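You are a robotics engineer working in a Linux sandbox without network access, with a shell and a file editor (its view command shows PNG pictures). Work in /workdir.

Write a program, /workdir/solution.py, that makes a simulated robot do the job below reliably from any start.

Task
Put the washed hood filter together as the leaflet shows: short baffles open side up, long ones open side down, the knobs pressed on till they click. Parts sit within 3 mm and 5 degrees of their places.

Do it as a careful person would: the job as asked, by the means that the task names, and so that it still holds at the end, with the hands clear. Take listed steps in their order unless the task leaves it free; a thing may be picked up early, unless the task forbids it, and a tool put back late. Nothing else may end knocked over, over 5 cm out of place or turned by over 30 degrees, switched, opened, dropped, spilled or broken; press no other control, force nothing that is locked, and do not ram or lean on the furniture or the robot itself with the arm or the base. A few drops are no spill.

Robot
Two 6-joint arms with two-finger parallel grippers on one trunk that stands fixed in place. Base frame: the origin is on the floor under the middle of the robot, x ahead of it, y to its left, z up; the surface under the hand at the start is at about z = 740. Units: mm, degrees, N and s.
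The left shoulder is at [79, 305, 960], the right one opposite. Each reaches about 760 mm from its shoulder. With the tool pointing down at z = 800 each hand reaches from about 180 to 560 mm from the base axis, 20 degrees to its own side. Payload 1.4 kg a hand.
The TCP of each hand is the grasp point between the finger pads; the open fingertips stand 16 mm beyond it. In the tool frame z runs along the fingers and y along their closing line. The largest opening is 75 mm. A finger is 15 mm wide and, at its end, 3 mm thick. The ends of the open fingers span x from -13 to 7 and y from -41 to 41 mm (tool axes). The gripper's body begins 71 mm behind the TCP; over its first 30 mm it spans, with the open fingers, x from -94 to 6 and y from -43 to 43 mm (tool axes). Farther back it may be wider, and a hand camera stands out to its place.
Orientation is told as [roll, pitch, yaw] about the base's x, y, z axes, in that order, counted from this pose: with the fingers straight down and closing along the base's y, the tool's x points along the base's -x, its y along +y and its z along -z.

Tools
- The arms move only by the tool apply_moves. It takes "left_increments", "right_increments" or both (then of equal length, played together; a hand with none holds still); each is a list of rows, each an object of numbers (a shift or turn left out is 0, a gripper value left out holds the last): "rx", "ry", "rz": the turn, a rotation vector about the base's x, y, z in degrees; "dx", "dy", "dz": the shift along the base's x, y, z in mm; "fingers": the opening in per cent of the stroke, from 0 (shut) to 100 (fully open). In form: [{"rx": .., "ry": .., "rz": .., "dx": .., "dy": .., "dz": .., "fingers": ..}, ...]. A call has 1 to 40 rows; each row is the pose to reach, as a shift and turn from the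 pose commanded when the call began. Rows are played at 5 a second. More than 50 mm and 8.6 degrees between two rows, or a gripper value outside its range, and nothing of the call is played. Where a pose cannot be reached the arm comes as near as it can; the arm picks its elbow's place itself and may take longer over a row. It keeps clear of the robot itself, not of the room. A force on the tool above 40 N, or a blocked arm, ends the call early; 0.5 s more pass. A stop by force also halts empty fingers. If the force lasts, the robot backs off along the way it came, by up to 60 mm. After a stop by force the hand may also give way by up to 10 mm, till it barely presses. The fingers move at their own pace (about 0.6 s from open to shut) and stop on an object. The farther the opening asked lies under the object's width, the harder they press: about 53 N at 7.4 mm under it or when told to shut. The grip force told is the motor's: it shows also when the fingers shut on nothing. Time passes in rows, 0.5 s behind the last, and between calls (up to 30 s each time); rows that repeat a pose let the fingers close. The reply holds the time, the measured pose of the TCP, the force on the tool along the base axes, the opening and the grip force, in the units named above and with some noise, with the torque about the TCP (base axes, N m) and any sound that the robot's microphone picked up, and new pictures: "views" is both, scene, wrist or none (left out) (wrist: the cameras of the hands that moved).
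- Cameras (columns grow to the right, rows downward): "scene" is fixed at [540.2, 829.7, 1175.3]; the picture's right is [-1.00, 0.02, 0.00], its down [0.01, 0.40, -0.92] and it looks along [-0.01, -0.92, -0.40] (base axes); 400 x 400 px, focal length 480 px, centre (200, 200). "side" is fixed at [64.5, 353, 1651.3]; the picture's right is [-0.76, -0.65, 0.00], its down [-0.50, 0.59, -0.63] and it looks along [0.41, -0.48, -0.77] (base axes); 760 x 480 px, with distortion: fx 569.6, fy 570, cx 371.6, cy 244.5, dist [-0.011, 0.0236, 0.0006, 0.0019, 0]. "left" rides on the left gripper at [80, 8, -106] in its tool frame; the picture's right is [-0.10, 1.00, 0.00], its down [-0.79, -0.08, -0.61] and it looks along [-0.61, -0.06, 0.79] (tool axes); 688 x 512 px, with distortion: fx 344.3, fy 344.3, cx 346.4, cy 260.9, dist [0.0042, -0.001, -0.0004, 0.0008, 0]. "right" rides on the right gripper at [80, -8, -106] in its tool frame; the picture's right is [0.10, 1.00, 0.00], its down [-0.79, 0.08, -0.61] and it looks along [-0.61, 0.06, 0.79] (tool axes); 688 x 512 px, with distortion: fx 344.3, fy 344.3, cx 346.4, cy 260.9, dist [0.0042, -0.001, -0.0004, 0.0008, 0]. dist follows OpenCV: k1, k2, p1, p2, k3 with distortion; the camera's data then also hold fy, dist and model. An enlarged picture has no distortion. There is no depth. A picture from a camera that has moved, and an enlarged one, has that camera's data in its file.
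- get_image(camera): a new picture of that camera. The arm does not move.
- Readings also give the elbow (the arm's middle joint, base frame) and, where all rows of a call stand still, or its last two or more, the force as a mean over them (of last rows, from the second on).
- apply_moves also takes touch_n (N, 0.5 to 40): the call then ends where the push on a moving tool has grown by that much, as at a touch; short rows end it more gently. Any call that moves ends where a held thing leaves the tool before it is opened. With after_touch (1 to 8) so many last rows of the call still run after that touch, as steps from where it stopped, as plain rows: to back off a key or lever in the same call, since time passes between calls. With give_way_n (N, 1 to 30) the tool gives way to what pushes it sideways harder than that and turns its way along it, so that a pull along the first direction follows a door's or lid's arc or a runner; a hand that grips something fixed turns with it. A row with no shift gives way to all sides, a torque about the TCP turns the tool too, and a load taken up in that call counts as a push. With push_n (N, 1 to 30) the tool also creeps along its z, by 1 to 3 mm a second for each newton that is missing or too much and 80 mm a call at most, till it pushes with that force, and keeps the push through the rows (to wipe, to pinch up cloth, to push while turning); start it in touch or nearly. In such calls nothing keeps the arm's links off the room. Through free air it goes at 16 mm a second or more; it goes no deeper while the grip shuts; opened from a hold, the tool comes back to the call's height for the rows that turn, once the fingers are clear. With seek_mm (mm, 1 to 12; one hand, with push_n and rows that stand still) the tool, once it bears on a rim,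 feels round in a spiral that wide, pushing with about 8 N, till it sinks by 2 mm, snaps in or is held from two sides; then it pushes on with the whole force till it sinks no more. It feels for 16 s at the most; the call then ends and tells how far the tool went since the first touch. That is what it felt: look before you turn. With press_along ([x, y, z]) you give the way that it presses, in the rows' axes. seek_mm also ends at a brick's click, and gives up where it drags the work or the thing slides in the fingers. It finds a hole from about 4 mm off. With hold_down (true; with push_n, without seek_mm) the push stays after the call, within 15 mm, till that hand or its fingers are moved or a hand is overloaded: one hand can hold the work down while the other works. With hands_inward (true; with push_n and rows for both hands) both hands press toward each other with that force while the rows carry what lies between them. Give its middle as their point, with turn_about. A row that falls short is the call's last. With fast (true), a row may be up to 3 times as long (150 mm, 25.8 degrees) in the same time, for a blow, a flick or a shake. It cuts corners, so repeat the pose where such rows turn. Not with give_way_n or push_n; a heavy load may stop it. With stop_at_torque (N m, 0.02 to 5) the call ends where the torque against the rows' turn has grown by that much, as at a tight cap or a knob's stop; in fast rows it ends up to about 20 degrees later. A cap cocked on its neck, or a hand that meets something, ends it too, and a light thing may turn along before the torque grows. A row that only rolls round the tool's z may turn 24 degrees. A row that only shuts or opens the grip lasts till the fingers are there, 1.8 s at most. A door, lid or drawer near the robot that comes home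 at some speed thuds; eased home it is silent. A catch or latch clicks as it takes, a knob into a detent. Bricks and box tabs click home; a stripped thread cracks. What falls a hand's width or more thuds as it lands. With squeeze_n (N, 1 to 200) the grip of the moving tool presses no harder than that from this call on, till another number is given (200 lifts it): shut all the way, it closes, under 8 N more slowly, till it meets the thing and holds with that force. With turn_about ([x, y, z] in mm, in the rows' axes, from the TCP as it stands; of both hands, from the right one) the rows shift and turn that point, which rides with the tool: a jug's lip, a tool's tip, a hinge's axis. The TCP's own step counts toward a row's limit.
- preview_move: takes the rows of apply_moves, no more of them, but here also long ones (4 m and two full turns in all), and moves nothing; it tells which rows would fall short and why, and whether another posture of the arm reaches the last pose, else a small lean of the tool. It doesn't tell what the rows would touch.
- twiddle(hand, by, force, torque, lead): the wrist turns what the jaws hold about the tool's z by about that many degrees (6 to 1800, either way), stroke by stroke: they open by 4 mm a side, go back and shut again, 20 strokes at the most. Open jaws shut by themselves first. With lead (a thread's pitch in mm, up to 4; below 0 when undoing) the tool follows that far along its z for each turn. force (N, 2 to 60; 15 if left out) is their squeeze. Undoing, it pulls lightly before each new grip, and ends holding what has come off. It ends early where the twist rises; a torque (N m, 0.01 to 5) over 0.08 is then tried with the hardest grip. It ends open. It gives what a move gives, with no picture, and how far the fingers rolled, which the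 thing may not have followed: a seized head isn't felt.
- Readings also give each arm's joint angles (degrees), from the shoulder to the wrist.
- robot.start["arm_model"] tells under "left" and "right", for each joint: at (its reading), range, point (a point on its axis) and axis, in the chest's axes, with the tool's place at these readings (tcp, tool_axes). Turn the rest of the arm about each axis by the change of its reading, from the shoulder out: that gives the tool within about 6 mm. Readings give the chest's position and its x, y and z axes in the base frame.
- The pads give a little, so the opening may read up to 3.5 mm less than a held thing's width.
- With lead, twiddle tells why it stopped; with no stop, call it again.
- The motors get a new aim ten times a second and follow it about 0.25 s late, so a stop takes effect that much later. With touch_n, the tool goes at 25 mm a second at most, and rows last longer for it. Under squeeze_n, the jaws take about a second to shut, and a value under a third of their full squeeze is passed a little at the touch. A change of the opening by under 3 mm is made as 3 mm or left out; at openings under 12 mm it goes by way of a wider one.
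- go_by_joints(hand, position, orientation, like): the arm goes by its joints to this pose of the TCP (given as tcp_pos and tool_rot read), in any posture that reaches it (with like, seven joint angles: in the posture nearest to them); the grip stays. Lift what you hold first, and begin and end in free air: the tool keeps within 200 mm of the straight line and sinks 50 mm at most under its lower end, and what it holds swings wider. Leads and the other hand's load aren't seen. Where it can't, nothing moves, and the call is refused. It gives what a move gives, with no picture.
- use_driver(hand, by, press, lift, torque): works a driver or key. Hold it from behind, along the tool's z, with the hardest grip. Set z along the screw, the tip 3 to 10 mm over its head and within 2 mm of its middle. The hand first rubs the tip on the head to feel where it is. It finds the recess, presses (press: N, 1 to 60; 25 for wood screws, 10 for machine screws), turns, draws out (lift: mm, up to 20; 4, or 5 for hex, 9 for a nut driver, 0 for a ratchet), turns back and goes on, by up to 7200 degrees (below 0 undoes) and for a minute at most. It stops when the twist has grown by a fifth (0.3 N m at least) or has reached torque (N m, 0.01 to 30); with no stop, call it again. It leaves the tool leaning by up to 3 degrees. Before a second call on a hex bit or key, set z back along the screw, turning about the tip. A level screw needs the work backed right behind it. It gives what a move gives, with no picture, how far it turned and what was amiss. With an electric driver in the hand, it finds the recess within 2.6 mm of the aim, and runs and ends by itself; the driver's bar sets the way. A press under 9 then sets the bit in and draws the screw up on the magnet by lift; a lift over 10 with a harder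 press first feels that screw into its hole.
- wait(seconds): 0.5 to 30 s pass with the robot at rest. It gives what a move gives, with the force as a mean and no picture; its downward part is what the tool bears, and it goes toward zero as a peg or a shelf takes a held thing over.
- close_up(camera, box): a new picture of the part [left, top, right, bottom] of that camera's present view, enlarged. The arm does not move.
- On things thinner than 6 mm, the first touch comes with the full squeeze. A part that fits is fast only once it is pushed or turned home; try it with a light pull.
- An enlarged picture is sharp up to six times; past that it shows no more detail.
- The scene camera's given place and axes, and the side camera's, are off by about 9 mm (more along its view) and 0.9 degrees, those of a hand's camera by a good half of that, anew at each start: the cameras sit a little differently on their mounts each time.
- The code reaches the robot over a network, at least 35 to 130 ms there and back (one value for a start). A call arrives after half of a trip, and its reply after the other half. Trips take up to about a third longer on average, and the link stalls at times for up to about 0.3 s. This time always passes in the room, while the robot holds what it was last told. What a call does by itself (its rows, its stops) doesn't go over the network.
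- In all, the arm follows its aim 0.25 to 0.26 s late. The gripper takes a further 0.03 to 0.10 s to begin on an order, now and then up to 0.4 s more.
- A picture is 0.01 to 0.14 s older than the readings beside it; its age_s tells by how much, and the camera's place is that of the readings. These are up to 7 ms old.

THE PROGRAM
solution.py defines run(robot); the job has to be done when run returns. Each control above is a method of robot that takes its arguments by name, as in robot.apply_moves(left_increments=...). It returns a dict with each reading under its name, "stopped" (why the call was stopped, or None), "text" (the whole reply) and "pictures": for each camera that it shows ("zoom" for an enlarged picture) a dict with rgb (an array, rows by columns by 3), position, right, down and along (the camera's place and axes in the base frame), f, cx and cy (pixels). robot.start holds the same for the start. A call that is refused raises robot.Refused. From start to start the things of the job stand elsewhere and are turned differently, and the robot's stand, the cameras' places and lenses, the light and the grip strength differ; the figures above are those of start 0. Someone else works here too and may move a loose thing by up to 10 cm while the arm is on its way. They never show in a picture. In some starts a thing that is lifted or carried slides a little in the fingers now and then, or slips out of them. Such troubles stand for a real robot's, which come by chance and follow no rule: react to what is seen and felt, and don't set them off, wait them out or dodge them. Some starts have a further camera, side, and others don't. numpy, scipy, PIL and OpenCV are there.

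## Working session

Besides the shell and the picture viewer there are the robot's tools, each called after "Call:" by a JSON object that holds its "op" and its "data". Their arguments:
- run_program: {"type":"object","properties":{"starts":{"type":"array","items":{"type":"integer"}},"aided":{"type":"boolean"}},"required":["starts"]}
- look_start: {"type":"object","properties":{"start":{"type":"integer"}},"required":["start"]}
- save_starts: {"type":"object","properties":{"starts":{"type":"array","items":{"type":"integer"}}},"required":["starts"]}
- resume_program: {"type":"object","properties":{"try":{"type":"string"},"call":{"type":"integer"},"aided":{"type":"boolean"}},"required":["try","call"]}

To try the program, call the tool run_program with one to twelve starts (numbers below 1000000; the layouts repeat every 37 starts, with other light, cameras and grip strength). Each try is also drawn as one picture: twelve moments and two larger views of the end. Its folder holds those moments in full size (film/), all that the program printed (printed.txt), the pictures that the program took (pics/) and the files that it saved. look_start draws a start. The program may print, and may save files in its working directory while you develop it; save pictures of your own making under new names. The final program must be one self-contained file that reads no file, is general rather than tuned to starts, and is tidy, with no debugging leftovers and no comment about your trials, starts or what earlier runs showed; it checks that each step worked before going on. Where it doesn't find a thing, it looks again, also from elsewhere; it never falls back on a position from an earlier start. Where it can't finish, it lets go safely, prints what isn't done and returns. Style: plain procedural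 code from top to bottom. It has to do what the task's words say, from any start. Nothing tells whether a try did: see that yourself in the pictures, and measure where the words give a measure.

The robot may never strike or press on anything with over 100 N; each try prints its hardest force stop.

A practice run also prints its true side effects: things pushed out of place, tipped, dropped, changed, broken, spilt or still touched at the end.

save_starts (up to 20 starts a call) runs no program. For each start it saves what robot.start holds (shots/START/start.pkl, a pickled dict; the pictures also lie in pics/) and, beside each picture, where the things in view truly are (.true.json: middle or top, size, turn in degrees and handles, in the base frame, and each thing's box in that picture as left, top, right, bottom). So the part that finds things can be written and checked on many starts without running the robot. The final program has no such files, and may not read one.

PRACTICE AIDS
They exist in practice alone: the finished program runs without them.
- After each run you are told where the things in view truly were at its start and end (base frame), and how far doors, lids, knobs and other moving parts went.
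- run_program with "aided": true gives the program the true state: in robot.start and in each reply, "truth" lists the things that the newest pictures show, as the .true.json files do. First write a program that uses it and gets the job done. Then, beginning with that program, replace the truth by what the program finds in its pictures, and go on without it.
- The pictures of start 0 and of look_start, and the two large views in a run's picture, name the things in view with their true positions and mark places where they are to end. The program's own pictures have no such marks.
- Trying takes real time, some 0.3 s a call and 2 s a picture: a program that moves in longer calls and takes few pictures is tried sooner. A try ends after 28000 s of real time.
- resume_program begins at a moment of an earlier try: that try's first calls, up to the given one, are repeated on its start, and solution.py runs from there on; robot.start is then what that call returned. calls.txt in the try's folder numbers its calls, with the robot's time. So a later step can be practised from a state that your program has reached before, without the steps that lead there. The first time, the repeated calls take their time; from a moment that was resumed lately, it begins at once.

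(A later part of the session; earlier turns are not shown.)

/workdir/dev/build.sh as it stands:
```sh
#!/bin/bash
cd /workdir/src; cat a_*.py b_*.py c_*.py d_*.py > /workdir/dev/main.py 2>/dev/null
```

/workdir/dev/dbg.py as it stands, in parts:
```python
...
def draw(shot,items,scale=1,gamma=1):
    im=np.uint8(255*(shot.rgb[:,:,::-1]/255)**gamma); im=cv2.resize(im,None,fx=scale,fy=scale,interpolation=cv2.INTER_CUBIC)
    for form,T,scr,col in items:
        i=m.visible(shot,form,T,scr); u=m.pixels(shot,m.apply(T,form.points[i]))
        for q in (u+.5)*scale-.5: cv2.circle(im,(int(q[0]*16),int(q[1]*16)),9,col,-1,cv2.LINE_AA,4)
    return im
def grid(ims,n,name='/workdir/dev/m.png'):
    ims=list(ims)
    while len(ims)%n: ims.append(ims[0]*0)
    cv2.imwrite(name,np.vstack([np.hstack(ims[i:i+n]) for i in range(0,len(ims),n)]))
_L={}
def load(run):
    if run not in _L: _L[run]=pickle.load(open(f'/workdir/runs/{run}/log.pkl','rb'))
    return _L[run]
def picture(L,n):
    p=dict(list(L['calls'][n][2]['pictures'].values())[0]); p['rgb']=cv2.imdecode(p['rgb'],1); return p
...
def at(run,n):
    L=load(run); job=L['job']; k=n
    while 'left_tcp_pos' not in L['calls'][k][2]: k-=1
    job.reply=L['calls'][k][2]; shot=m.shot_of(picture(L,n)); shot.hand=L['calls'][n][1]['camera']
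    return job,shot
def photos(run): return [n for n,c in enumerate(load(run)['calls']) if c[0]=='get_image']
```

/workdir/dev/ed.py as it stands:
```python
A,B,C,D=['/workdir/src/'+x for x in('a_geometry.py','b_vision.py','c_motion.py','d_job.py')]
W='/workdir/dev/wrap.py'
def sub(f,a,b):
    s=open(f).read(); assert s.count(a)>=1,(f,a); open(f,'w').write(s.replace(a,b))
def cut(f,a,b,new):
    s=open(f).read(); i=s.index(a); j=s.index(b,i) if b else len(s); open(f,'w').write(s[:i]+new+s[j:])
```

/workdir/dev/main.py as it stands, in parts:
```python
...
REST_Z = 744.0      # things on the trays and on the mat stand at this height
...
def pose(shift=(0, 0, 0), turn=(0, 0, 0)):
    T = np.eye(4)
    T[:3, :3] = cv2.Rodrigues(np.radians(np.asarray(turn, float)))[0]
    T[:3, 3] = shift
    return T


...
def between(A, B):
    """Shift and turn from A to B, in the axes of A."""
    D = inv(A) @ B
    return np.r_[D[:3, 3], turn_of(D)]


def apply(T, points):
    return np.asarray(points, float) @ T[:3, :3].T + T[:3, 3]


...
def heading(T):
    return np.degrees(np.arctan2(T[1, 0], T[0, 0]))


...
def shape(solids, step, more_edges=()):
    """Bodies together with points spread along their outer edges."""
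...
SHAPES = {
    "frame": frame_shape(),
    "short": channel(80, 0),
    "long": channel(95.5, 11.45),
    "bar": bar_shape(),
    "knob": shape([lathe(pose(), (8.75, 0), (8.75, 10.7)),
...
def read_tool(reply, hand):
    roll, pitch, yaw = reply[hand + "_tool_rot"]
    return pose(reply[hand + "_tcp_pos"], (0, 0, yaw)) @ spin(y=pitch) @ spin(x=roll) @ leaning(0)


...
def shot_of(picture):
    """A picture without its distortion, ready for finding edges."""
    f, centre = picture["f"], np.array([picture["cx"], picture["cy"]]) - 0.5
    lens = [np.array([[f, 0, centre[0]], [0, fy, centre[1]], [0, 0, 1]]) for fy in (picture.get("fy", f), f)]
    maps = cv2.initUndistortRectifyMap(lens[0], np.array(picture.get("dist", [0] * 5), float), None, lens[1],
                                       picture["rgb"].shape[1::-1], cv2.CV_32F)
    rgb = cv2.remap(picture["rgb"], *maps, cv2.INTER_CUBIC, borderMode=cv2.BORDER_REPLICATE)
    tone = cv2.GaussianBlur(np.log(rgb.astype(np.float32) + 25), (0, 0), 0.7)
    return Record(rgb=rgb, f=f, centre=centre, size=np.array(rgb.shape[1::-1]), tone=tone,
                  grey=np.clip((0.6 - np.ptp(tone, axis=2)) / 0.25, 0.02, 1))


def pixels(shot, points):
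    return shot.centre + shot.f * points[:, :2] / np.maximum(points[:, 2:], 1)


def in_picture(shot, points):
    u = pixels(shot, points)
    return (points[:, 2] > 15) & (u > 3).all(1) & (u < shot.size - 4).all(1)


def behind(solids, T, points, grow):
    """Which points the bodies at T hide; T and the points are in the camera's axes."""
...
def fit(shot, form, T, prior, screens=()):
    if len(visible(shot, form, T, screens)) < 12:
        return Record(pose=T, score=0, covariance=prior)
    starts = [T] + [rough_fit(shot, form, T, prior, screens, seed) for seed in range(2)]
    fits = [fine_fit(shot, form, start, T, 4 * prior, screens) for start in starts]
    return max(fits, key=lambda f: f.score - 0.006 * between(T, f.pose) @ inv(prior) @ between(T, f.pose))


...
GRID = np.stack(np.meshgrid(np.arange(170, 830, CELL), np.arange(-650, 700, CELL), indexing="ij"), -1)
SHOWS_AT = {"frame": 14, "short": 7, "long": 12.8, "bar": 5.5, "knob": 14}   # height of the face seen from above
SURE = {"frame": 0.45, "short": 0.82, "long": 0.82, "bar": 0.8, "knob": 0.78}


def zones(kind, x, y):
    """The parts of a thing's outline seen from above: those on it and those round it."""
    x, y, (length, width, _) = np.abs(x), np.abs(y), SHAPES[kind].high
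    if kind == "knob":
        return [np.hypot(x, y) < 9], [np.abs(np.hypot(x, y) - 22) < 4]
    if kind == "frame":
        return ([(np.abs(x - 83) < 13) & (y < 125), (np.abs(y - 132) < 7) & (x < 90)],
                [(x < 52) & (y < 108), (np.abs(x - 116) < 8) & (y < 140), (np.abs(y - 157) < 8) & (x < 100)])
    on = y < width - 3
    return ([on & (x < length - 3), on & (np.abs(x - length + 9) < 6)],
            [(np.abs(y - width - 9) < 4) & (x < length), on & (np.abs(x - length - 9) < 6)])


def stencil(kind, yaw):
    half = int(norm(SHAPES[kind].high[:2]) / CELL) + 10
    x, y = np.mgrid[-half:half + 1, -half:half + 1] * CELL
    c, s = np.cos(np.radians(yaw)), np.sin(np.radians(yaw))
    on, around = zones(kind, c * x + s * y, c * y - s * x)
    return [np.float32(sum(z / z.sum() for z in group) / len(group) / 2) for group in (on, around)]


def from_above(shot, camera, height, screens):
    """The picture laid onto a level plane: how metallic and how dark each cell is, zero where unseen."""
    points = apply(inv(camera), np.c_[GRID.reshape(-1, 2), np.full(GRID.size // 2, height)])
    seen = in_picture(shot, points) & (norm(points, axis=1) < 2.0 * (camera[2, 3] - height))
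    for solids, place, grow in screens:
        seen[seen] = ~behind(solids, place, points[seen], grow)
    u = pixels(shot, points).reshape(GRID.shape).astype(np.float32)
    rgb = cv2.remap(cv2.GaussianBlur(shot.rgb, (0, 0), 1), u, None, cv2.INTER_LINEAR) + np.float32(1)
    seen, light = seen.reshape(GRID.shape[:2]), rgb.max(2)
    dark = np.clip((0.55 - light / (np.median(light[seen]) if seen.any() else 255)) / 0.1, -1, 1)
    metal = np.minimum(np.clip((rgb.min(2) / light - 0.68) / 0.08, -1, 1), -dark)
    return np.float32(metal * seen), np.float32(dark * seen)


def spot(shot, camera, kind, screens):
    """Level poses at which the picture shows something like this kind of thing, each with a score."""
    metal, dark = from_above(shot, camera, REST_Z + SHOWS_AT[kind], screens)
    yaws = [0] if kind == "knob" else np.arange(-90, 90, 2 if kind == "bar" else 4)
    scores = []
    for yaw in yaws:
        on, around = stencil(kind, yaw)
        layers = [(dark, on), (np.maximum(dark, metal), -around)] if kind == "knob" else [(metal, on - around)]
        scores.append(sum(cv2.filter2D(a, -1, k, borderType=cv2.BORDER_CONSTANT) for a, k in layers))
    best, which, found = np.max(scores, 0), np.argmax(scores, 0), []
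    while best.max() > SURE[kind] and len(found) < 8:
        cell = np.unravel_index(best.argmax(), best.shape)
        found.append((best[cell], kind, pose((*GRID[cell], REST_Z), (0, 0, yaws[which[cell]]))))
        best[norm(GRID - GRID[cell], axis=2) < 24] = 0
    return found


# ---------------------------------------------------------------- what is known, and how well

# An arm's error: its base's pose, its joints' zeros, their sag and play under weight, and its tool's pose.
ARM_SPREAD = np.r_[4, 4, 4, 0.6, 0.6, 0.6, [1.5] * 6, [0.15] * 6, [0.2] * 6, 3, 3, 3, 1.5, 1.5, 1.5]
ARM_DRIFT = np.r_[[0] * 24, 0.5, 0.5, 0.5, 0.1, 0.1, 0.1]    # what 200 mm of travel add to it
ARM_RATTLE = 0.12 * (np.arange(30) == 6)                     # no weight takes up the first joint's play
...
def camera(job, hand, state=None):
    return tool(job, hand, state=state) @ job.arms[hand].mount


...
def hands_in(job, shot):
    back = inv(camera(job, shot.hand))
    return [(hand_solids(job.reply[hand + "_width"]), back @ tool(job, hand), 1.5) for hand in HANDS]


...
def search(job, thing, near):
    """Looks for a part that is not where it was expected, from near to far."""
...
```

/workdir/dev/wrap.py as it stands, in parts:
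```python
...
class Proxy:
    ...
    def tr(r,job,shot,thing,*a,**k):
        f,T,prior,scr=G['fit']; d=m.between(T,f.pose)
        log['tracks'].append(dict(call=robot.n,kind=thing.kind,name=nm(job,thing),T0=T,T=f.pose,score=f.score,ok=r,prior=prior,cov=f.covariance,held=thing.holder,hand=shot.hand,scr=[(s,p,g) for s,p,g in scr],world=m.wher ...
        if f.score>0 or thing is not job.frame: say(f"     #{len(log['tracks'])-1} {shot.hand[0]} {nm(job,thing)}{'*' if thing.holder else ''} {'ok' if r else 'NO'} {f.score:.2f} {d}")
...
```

View /workdir/dev/m.png

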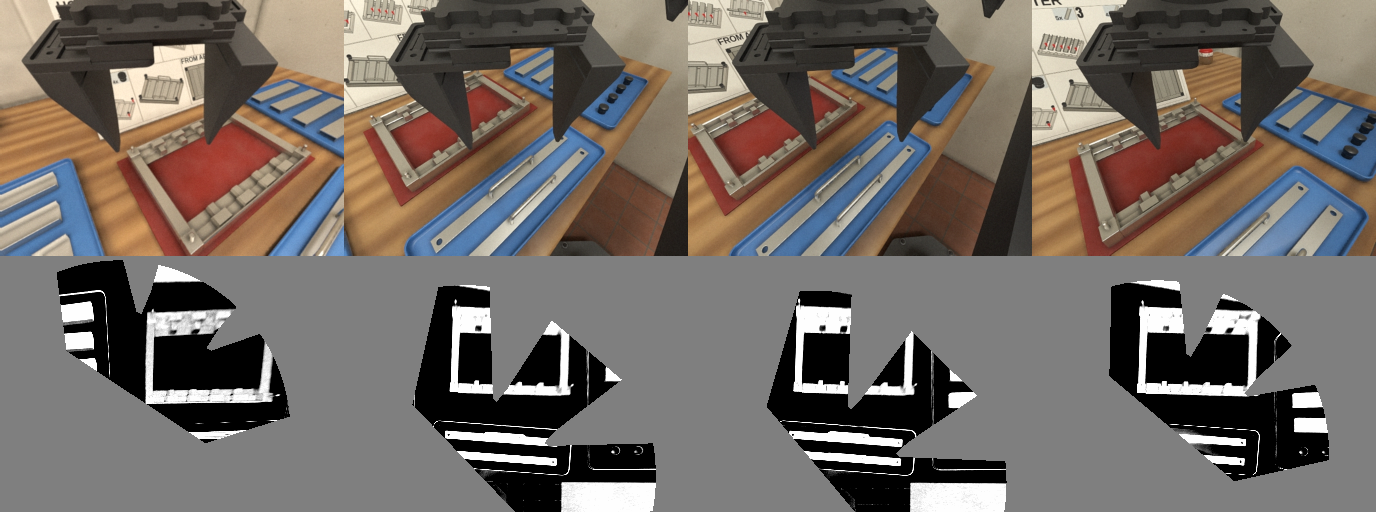

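```bash
cd /workdir/runs; for d in 00[789]* 010*; do echo "$d picks $(grep -c 'picked True' $d/trace.txt) left $(grep -c 'STOP.*left the tool' $d/trace.txt) thud $(grep -c 'heard.*thud' $d/trace.txt) $(grep -h 'heard' $d/trace.txt | sed 's/.*heard: //' | sort | uniq -c | tr -s ' \n' ' ')"; done; grep -h -B6 -A3 "STOP.*left the tool" 010_start123/trace.txt | cut -c1-200 | head -30; cd ../dev; python - <<'E'
from dbg import *
L=load('010_start123')
for n,(name,kw,r) in enumerate(L['calls']):
    if r.get('stopped') and 'left the' in r['stopped']:
        print(n,L['calls'][n-1][2].get('left_tcp_pos'),L['calls'][n-1][2].get('right_tcp_pos'),r['left_tcp_pos'],r['right_tcp_pos'])
        print([ {k:round(v) for k,v in row.items()} for row in list(kw.values())[0][:5]])
E
ls ../runs/010_start123 ../runs/010_start123/film
```

```text
007_start3 picks 3 left 0 thud 0 
007_start5 picks 4 left 0 thud 1  1 thud 
008_start10 picks 15 left 0 thud 0 
008_start2 picks 4 left 0 thud 0 
008_start3 picks 11 left 0 thud 0 
008_start6 picks 5 left 0 thud 0 
009_start6 picks 0 left 0 thud 0 
010_start113 picks 3 left 0 thud 0 
010_start117 picks 1 left 0 thud 0 
010_start121 picks 1 left 0 thud 0 
010_start123 picks 2 left 1 thud 0 
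010_start124 picks 8 left 0 thud 0  1 snap 
010_start3 picks 17 left 0 thud 0  1 snap 
010_start4 picks 0 left 0 thud 0 
010_start8 picks 9 left 0 thud 0 
  74     settle n=1 [ 0.1 -0.8  1. ]
  75      #73 l frame0 ok 0.51 [-0.1  0.4  0.9  0.  -0.3  0.2]
  75      #74 l bar10 ok 0.61 [-2.1 -0.   1.7 -0.3 -0.2 -0.1]
  76     settle n=1 [ 0.1  0.3 -0.3]
  77   picked True w=5.1
  77  put left bar10 to [-88.7  -0.   22.7] (True,)
  78    STOP stopped in row 4 (left hand): the held thing left the tool; the commanded pose is now the measured one
  78    TEXT stopped in row 4 (left hand): the held thing left the tool; the commanded pose is now the measured one
  79    lined False [ -12.6 -104.4   31.2   -0.    -0.1    5.2] sd [1.5 1.  1.5 1.5 1.5 1.2]
  79  SEARCH bar10 near [352.2 124.7 817.5]
78 [351.4, 120.4, 784.3] [301.4, -377.6, 928.2] [351.6, 121.3, 858.4] [301.3, -377.6, 928.2]
[{'dx': 3, 'dy': -2, 'dz': 26, 'rx': 0, 'ry': -1, 'rz': 0}, {'dx': 3, 'dy': -1, 'dz': 46, 'rx': 0, 'ry': -1, 'rz': 0}, {'dx': 2, 'dy': -1, 'dz': 67, 'rx': 0, 'ry': -1, 'rz': 0}, {'dx': 2, 'dy': 0, 'dz': 87, 'rx': 0, 'ry': -1, 'rz': 0}, {'dx': 28, 'dy': -6, 'dz': 85, 'rx': 0, 'ry': 0, 'rz': -1}]
../runs/010_start123:
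calls.txt
film
film.png
log.pkl
pics
printed.txt
solution.py
trace.txt

../runs/010_start123/film:
00_0s.png
01_14s.png
02_27s.png
03_43s.png
04_57s.png
05_71s.png
06_84s.png
07_97s.png
08_108s.png
09_124s.png
10_144s.png
11_153s.png
```

```bash
cd /workdir/dev; python - <<'E'
from dbg import *
import dbg
R={k:[] for k in m.SHAPES}; BG=[]
pts={'frame':[(x,y,18.3) for x in range(-70,71,10) for y in(-132,132)]+[(x,y,21) for x in(-89,89) for y in(-78,-26,26,78)],'long':[(x,0,12.8) for x in range(-80,81,10)],'short':[(x,y,1.4) for x in range(-70,71,10) for y in(-8,8)],'bar':[(x,0,5.5) for x in list(range(-120,-55,10))+list(range(60,125,10))],'knob':[(0,0,19.8),(4,0,19.8),(0,4,19.8)]}
for run in ('007_start5','008_start10','008_start2','010_start3','010_start8','010_start113','010_start121'):
    L=load(run)
    for t in L['tracks'][::3]:
        if not t['ok']: continue
        shot=m.shot_of(picture(L,t['call'])); g=np.median(shot.rgb[400:500,250:430].reshape(-1,3),0); rgb=cv2.GaussianBlur(shot.rgb*np.float32(g.mean()/g),(0,0),.7); tone=np.log(rgb+25)
        P=m.apply(t['T'],np.array(pts[t['kind']],float)); ok=m.in_picture(shot,P)
        for s,pl,gr in t['scr']: ok&=~m.behind(s,pl,P,gr)
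        u=m.pixels(shot,P[ok]).astype(int); c=rgb[u[:,1],u[:,0]]
        R[t['kind']]+=list(zip(np.ptp(tone[u[:,1],u[:,0]],axis=1),c.min(1)/c.max(1)))
        c=rgb[:200:8,::8].reshape(-1,3); d=np.ptp(np.log(c+25),axis=1)
        BG.append(np.c_[c,d,c.min(1)/c.max(1)])
    dbg._L.clear()
for k,v in R.items(): v=np.array(v); print(k,len(v),np.percentile(v[:,0],[50,90,97,99]),np.percentile(v[:,1],[50,10,3,1]))
B=np.vstack(BG); 
for n,s in(('blue',(B[:,2]>B[:,0]*1.25)&(B[:,2]>60)),('wood',(B[:,0]>B[:,2]*1.25)&(B[:,1]>B[:,2]*1.15)&(B[:,0]>60)),('red',(B[:,0]>B[:,1]*1.6))): print(n,np.percentile(B[s,3],[3,10,50,90]),np.percentile(B[s,4],[97,90,50,10]))
E
```

```text
frame 3806 [0.07 0.1  0.12 0.14] [0.93 0.89 0.86 0.85]
short 2569 [0.07 0.24 0.4  0.56] [0.92 0.76 0.61 0.52]
long 677 [0.05 0.11 0.13 0.14] [0.94 0.87 0.86 0.85]
bar 347 [0.06 0.15 0.17 0.18] [0.93 0.84 0.82 0.81]
knob 144 [0.07 0.12 0.14 0.32] [0.91 0.83 0.78 0.62]
blue [0.32 0.52 0.73 0.85] [0.67 0.52 0.4  0.35]
wood [0.26 0.32 0.43 0.6 ] [0.72 0.67 0.58 0.43]
red [0.44 0.52 0.64 0.74] [0.53 0.48 0.42 0.35]
```

```bash
cd /workdir/dev; cp -r ../src /workdir/dev/src_010; python - <<'E'
from ed import *
sub(B,'''    """A picture without its distortion, ready for finding edges."""''','''    """A hand's picture without its distortion, its colours balanced on the grey of the gripper."""''')
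sub(B,'''    tone = cv2.GaussianBlur(np.log(rgb.astype(np.float32) + 25), (0, 0), 0.7)
''','''    cast = np.median(rgb[400:500, 250:430], axis=(0, 1)) + 1
    rgb = np.float32(rgb * (cast.mean() / cast))
    tone = cv2.GaussianBlur(np.log(rgb + 25), (0, 0), 0.7)
''')
sub(B,"np.clip((0.6 - np.ptp(tone, axis=2)) / 0.25, 0.02, 1)","np.clip((0.44 - np.ptp(tone, axis=2)) / 0.2, 0.02, 1)")
cut(B,'SURE = {','def zones','''SURE = {"frame": 0.4, "short": 0.7, "long": 0.7, "bar": 0.7, "knob": 0.7}


''')
sub(B,'''                [(x < 52) & (y < 108), (np.abs(x - 116) < 8) & (y < 140), (np.abs(y - 157) < 8) & (x < 100)])''','''                [(np.abs(x - 116) < 8) & (y < 140), (np.abs(y - 157) < 8) & (x < 100)])''')
cut(B,'def from_above','# ---------------------------------------------------------------- what is known','''def from_above(shot, camera, height, screens):
    """The picture laid onto a level plane: how metallic and how dark each cell is, zero where unseen."""
    points = apply(inv(camera), np.c_[GRID.reshape(-1, 2), np.full(GRID.size // 2, height)])
    seen = in_picture(shot, points) & (norm(points, axis=1) < 2.2 * (camera[2, 3] - height))
    for solids, place, grow in screens:
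        seen[seen] = ~behind(solids, place, points[seen], grow)
    u = pixels(shot, points).reshape(GRID.shape).astype(np.float32)
    rgb = cv2.remap(cv2.GaussianBlur(shot.rgb, (0, 0), 1), u, None, cv2.INTER_LINEAR) + np.float32(1)
    seen, light = seen.reshape(GRID.shape[:2]), rgb.max(2)
    dark = np.clip((0.55 - light / (np.median(light[seen]) if seen.any() else 255)) / 0.1, -1, 1)
    metal = np.minimum(np.clip((rgb.min(2) / light - 0.75) / 0.06, -1, 1), -dark)
    return np.float32(metal * seen), np.float32(dark * seen), np.float32(seen)


def spot(shot, camera, kind, screens, least):
    """Level poses at which the picture shows something like this kind of thing, the likeliest first."""
    def under(layer, weights):
        return cv2.filter2D(layer, -1, weights, borderType=cv2.BORDER_CONSTANT)

    metal, dark, seen = from_above(shot, camera, REST_Z + SHOWS_AT[kind], screens)
    yaws = [0] if kind == "knob" else np.arange(-90, 90, 2 if kind == "bar" else 4)
    scores = []
    for yaw in yaws:
        on, around = stencil(kind, yaw)
        match = under(dark, on) - under(np.maximum(dark, metal), around) if kind == "knob" else under(metal, on - around)
        scores.append(match / (0.3 + 0.7 * np.maximum(under(seen, on + around), 0.7)))
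    best, which, found = np.max(scores, 0), np.argmax(scores, 0), []
    while best.max() > least and len(found) < 8:
        cell = np.unravel_index(best.argmax(), best.shape)
        found.append(pose((*GRID[cell], REST_Z), (0, 0, yaws[which[cell]])))
        local = (GRID - GRID[cell]) @ found[-1][:2, :2]
        best[(np.abs(local) < (SHAPES[kind].high[0] + 14, max(24, SHAPES[kind].high[1]))).all(2)] = 0
    return found


''')
sub('/workdir/dev/dbg.py','im=np.uint8(255*(shot.rgb[:,:,::-1]/255)**gamma)','im=np.uint8(255*np.clip(shot.rgb[:,:,::-1]/255,0,1)**gamma)')
E
./build.sh; cat > t4.py <<'E'
# spotting + verification on logged survey pictures
from dbg import *
import dbg,sys,tr
for run in sys.argv[1:]:
    L=load(run)
    if 'job' not in L: continue
    out={}
    for n in photos(run)[:12]:
        job,shot=at(run,n)
        if n<5 or 13<n<16: job.state=job.state*0; 
        else: job.state=L.setdefault('st',job.state)
        cam=m.camera(job,shot.hand); scr=m.hands_in(job,shot); truth=L['calls'][n][2].get('truth') or []
        for kind in m.SHAPES:
            if (kind=='frame')!=(n<5 or 13<n<17): continue
            for T in m.spot(shot,cam,kind,scr,m.SURE[kind]):
                s=12 if kind=='frame' else 6
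                f=m.fit(shot,m.SHAPES[kind],m.inv(cam)@T,np.diag(np.square([s,s,s,3,3,4.])),scr); W=cam@f.pose
                g=min(truth,key=lambda t:m.norm(np.array(t['centre'][:2])-W[:2,3])); d=m.norm(np.array(g['centre'][:2])-W[:2,3])
                good=g['name']==tr.N[kind] and d<(45 if kind=='frame' else 16)
                out.setdefault((kind,good),[]).append(round(f.score*100) if good or f.score<.5 else (round(f.score*100),g['name'][:5],int(d)))
        job.state=L.get('st',job.state) if 'st' in L else job.state
    print(run)
    for k in m.SHAPES: print('  ',k,sorted(out.get((k,True),[])),'FALSE',out.get((k,False),[]))
    dbg._L.clear()
E
sed -i "s/^    out={}/    out={}; L['st']=L['job'].state.copy()/" t4.py; nproc; time python t4.py 010_start4 010_start121 010_start8 007_start5
```

```text
2
010_start4
   frame [20] FALSE [24, 23, 24, 13]
   short [] FALSE [44, 42, 36, 43]
   long [] FALSE [(58, 'filte', 60), 45]
   bar [] FALSE [(64, 'clamp', 33), (59, 'clamp', 33)]
   knob [58] FALSE [(58, 'black', 24)]
010_start121
   frame [64, 64] FALSE [30, 25, 32, 35]
   short [50, 55, 57, 59, 62, 64, 65, 67, 68, 68, 70] FALSE [45, 37, (65, 'short', 27), (66, 'short', 24), (61, 'short', 24), 47, (51, 'long ', 20), 47, 45, 39, 47, (52, 'long ', 20), 49, (53, 'long ', 21), 49, (58, 'long ', 20)]
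   long [69, 81, 81, 82, 82, 82, 82, 83, 83, 89] FALSE [(57, 'filte', 97), (69, 'short', 17), (65, 'short', 21), (66, 'short', 27), (66, 'short', 24), (59, 'short', 21), (63, 'short', 25), (72, 'short', 16), (60, 'short', 17), 42, 43, (57, 'long ', 16), 42]
   bar [68, 69, 72, 72] FALSE [(54, 'filte', 146), 48, 45]
   knob [59, 61, 62, 63, 74, 75, 76] FALSE [36]
010_start8
   frame [51, 52] FALSE [18, 19]
   short [42, 47, 52, 52, 53, 53, 56, 57, 57, 58, 58] FALSE [41, 45, 39, 41, 43, 33, 31, 44, 45, 33, 38]
   long [52, 53, 67, 67, 69, 78, 79] FALSE [(59, 'filte', 100), (75, 'short', 20), (56, 'clamp', 85), 43, (54, 'short', 11), (59, 'short', 9), (67, 'short', 21), (56, 'short', 20), 49]
   bar [62, 62, 63, 64, 65] FALSE [44, 31, 44]
   knob [48, 54, 54, 55, 55, 56, 56, 73, 73, 73, 76] FALSE []Traceback (most recent call last):
  File "/workdir/dev/t4.py", line 12, in <module>
    cam=m.camera(job,shot.hand); scr=m.hands_in(job,shot); truth=L['calls'][n][2].get('truth') or []
  File "/workdir/dev/main.py", line 506, in camera
    return tool(job, hand, state=state) @ job.arms[hand].mount
           ~~~~^^^^^^^^^^^^^^^^^^^^^^^^
  File "/workdir/dev/main.py", line 491, in tool
    base, zero, sag, play, tip = (job.state if state is None else state)[job.arms[hand].slot].reshape(5, 6)
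                                 ~~~~~~~~~~~~~~~~~~~~~~~~~~~~~~~~~~~~~~~~~~~~~~~~~~~~~~~~~~~~~~~~~~~~^^^^^^
ValueError: cannot reshape array of size 24 into shape (5,6)

real	1m5.787s
user	1m25.978s
sys	0m2.060s
```

```bash
cd /workdir/dev; python - <<'E'
from dbg import *
run='010_start4'; L=load(run); ims=[]
for n in photos(run)[:4]:
    job,shot=at(run,n); job.state=job.state*0
    cam=m.camera(job,shot.hand); scr=m.hands_in(job,shot)
    tr=[t for t in L['calls'][n][2]['truth'] if t['name']=='filter frame'][0]
    TT=m.pose((*tr['centre'][:2],744),(0,0,tr['yaw']+90))
    sp=m.spot(shot,cam,'frame',scr,.3); print(n,tr['centre'],[(T[:2,3],round(m.heading(T))) for T in sp])
    ims.append(draw(shot,[(m.SHAPES['frame'],m.inv(cam)@TT,scr,(0,255,0)),(m.SHAPES['frame'],m.inv(cam)@sp[0],scr,(255,255,0))])[::-1,::-1])
    print(m.between(m.pose(), m.inv(m.read_tool(job.reply,'left'))@cam))
grid(ims[:2],2)
E
```

```text
2 [525.0, -35.0, 763.0] [(array([532.5, -10. ]), -90), (array([ 580. , -137.5]), -90), (array([752.5,  17.5]), -78), (array([375., -55.]), -2)]
[  81.16    1.46 -111.79  -28.48  -31.39   91.71]
4 [525.0, -35.0, 763.0] [(array([585.,  -5.]), -90), (array([ 585., -125.]), -90), (array([727.5, 290. ]), -90), (array([522.5, 360. ]), 2), (array([520., 215.]), -2), (array([407.5, 300. ]), -82), (array([727.5, -22.5]), -2), (array([382.5, -62.5]), 2)]
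[  81.16    1.46 -111.79  -28.48  -31.39   91.71]
6 [525.0, -35.0, 763.0] [(array([710., -50.]), 10), (array([532.5, -15. ]), -90), (array([ 580., -145.]), -90), (array([377.5, -92.5]), 2), (array([ 225., -140.]), -90)]
[  81.16    1.46 -111.79  -28.48  -31.39   91.71]
8 [525.0, -35.0, 763.0] [(array([552.5, -57.5]), 6), (array([722.5, -25. ]), 6), (array([392.5, -75. ]), 6), (array([ 230., -130.]), -86)]
[  81.16    1.46 -111.79  -28.48  -31.39   91.71]
```

View /workdir/dev/m.png

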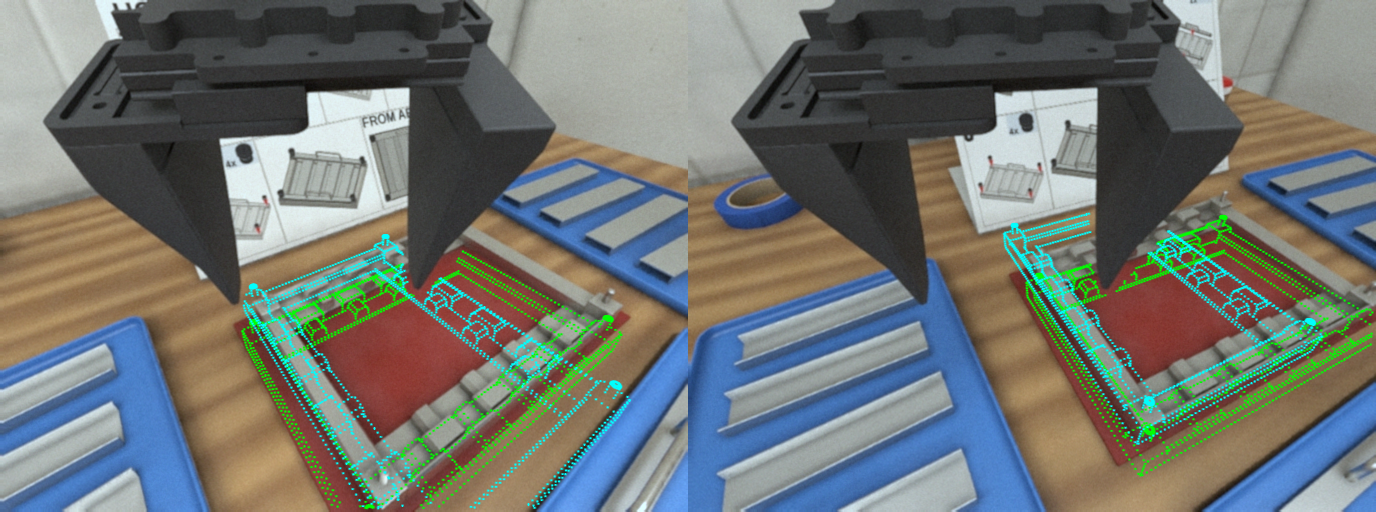

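```bash
cd /workdir/runs; python - <<'E'
import re,glob,numpy as np,collections
for d in sorted(glob.glob('010*')):
    S=collections.defaultdict(list)
    for l in open(d+'/trace.txt'):
        g=re.search(r'#\d+ [lr] ([a-z]+)\d+(\*?) (ok|NO) ([\d.]+)',l)
        if g: S[g[1]+g[2]].append(float(g[4])) if g[3]=='ok' else S[g[1]+g[2]+'-'].append(float(g[4]))
    print(d,' '.join(f"{k}:{np.min(v):.2f}/{np.median(v):.2f}/{np.max(v):.2f}({len(v)})" for k,v in sorted(S.items())))
E
```

```text
010_start113 bar:0.46/0.53/0.69(23) bar*:0.44/0.58/0.66(39) bar*-:0.30/0.30/0.30(1) frame:0.51/0.61/0.70(75) knob:0.59/0.72/0.75(11) knob-:0.25/0.28/0.31(2) long:0.59/0.78/0.79(7) short:0.54/0.64/0.68(11)
010_start117 bar:0.55/0.58/0.74(7) bar*:0.56/0.62/0.69(10) bar-:0.18/0.18/0.18(1) frame:0.54/0.63/0.68(37) knob:0.65/0.69/0.74(10) knob-:0.35/0.38/0.41(2) long:0.75/0.78/0.83(8) short:0.62/0.71/0.73(11)
010_start121 bar:0.55/0.68/0.70(6) bar*:0.66/0.69/0.73(6) frame:0.56/0.64/0.68(31) knob:0.67/0.74/0.76(8) knob-:0.33/0.37/0.41(2) long:0.78/0.81/0.82(7) short:0.62/0.69/0.72(14) short-:0.51/0.53/0.55(2)
010_start123 bar:0.56/0.62/0.75(8) bar*:0.55/0.59/0.62(12) frame:0.50/0.61/0.67(37) knob:0.64/0.71/0.71(6) knob-:0.29/0.29/0.29(1) long:0.74/0.76/0.81(8) short:0.60/0.64/0.67(8) short-:0.50/0.50/0.50(1)
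010_start124 bar:0.54/0.61/0.70(8) bar*:0.57/0.62/0.68(12) frame:0.48/0.62/0.67(48) frame-:0.07/0.21/0.40(109) knob:0.43/0.70/0.78(27) knob*:0.42/0.58/0.67(66) knob*-:0.01/0.34/0.41(30) knob-:0.00/0.23/0.54(6) long:0.63/0.79/0.80(8) short:0.53/0.65/0.69(10)
010_start3 bar:0.56/0.64/0.76(9) bar*:0.54/0.64/0.70(14) frame:0.43/0.64/0.76(141) frame-:0.13/0.26/0.63(72) knob:0.47/0.70/0.82(28) knob*:0.43/0.58/0.68(86) knob*-:0.33/0.37/0.41(6) knob-:0.27/0.46/0.59(4) long:0.46/0.77/0.84(29) long*:0.55/0.61/0.67(24) long-:0.04/0.04/0.04(1) short:0.54/0.71/0.82(27) short*:0.57/0.64/0.69(19)
010_start4 
010_start8 bar:0.59/0.61/0.64(3) frame:0.44/0.53/0.62(71) frame-:0.52/0.53/0.53(2) knob:0.63/0.69/0.72(6) long:0.59/0.76/0.81(7) short:0.42/0.58/0.62(48) short*:0.51/0.57/0.63(32) short-:0.54/0.54/0.54(3)
```

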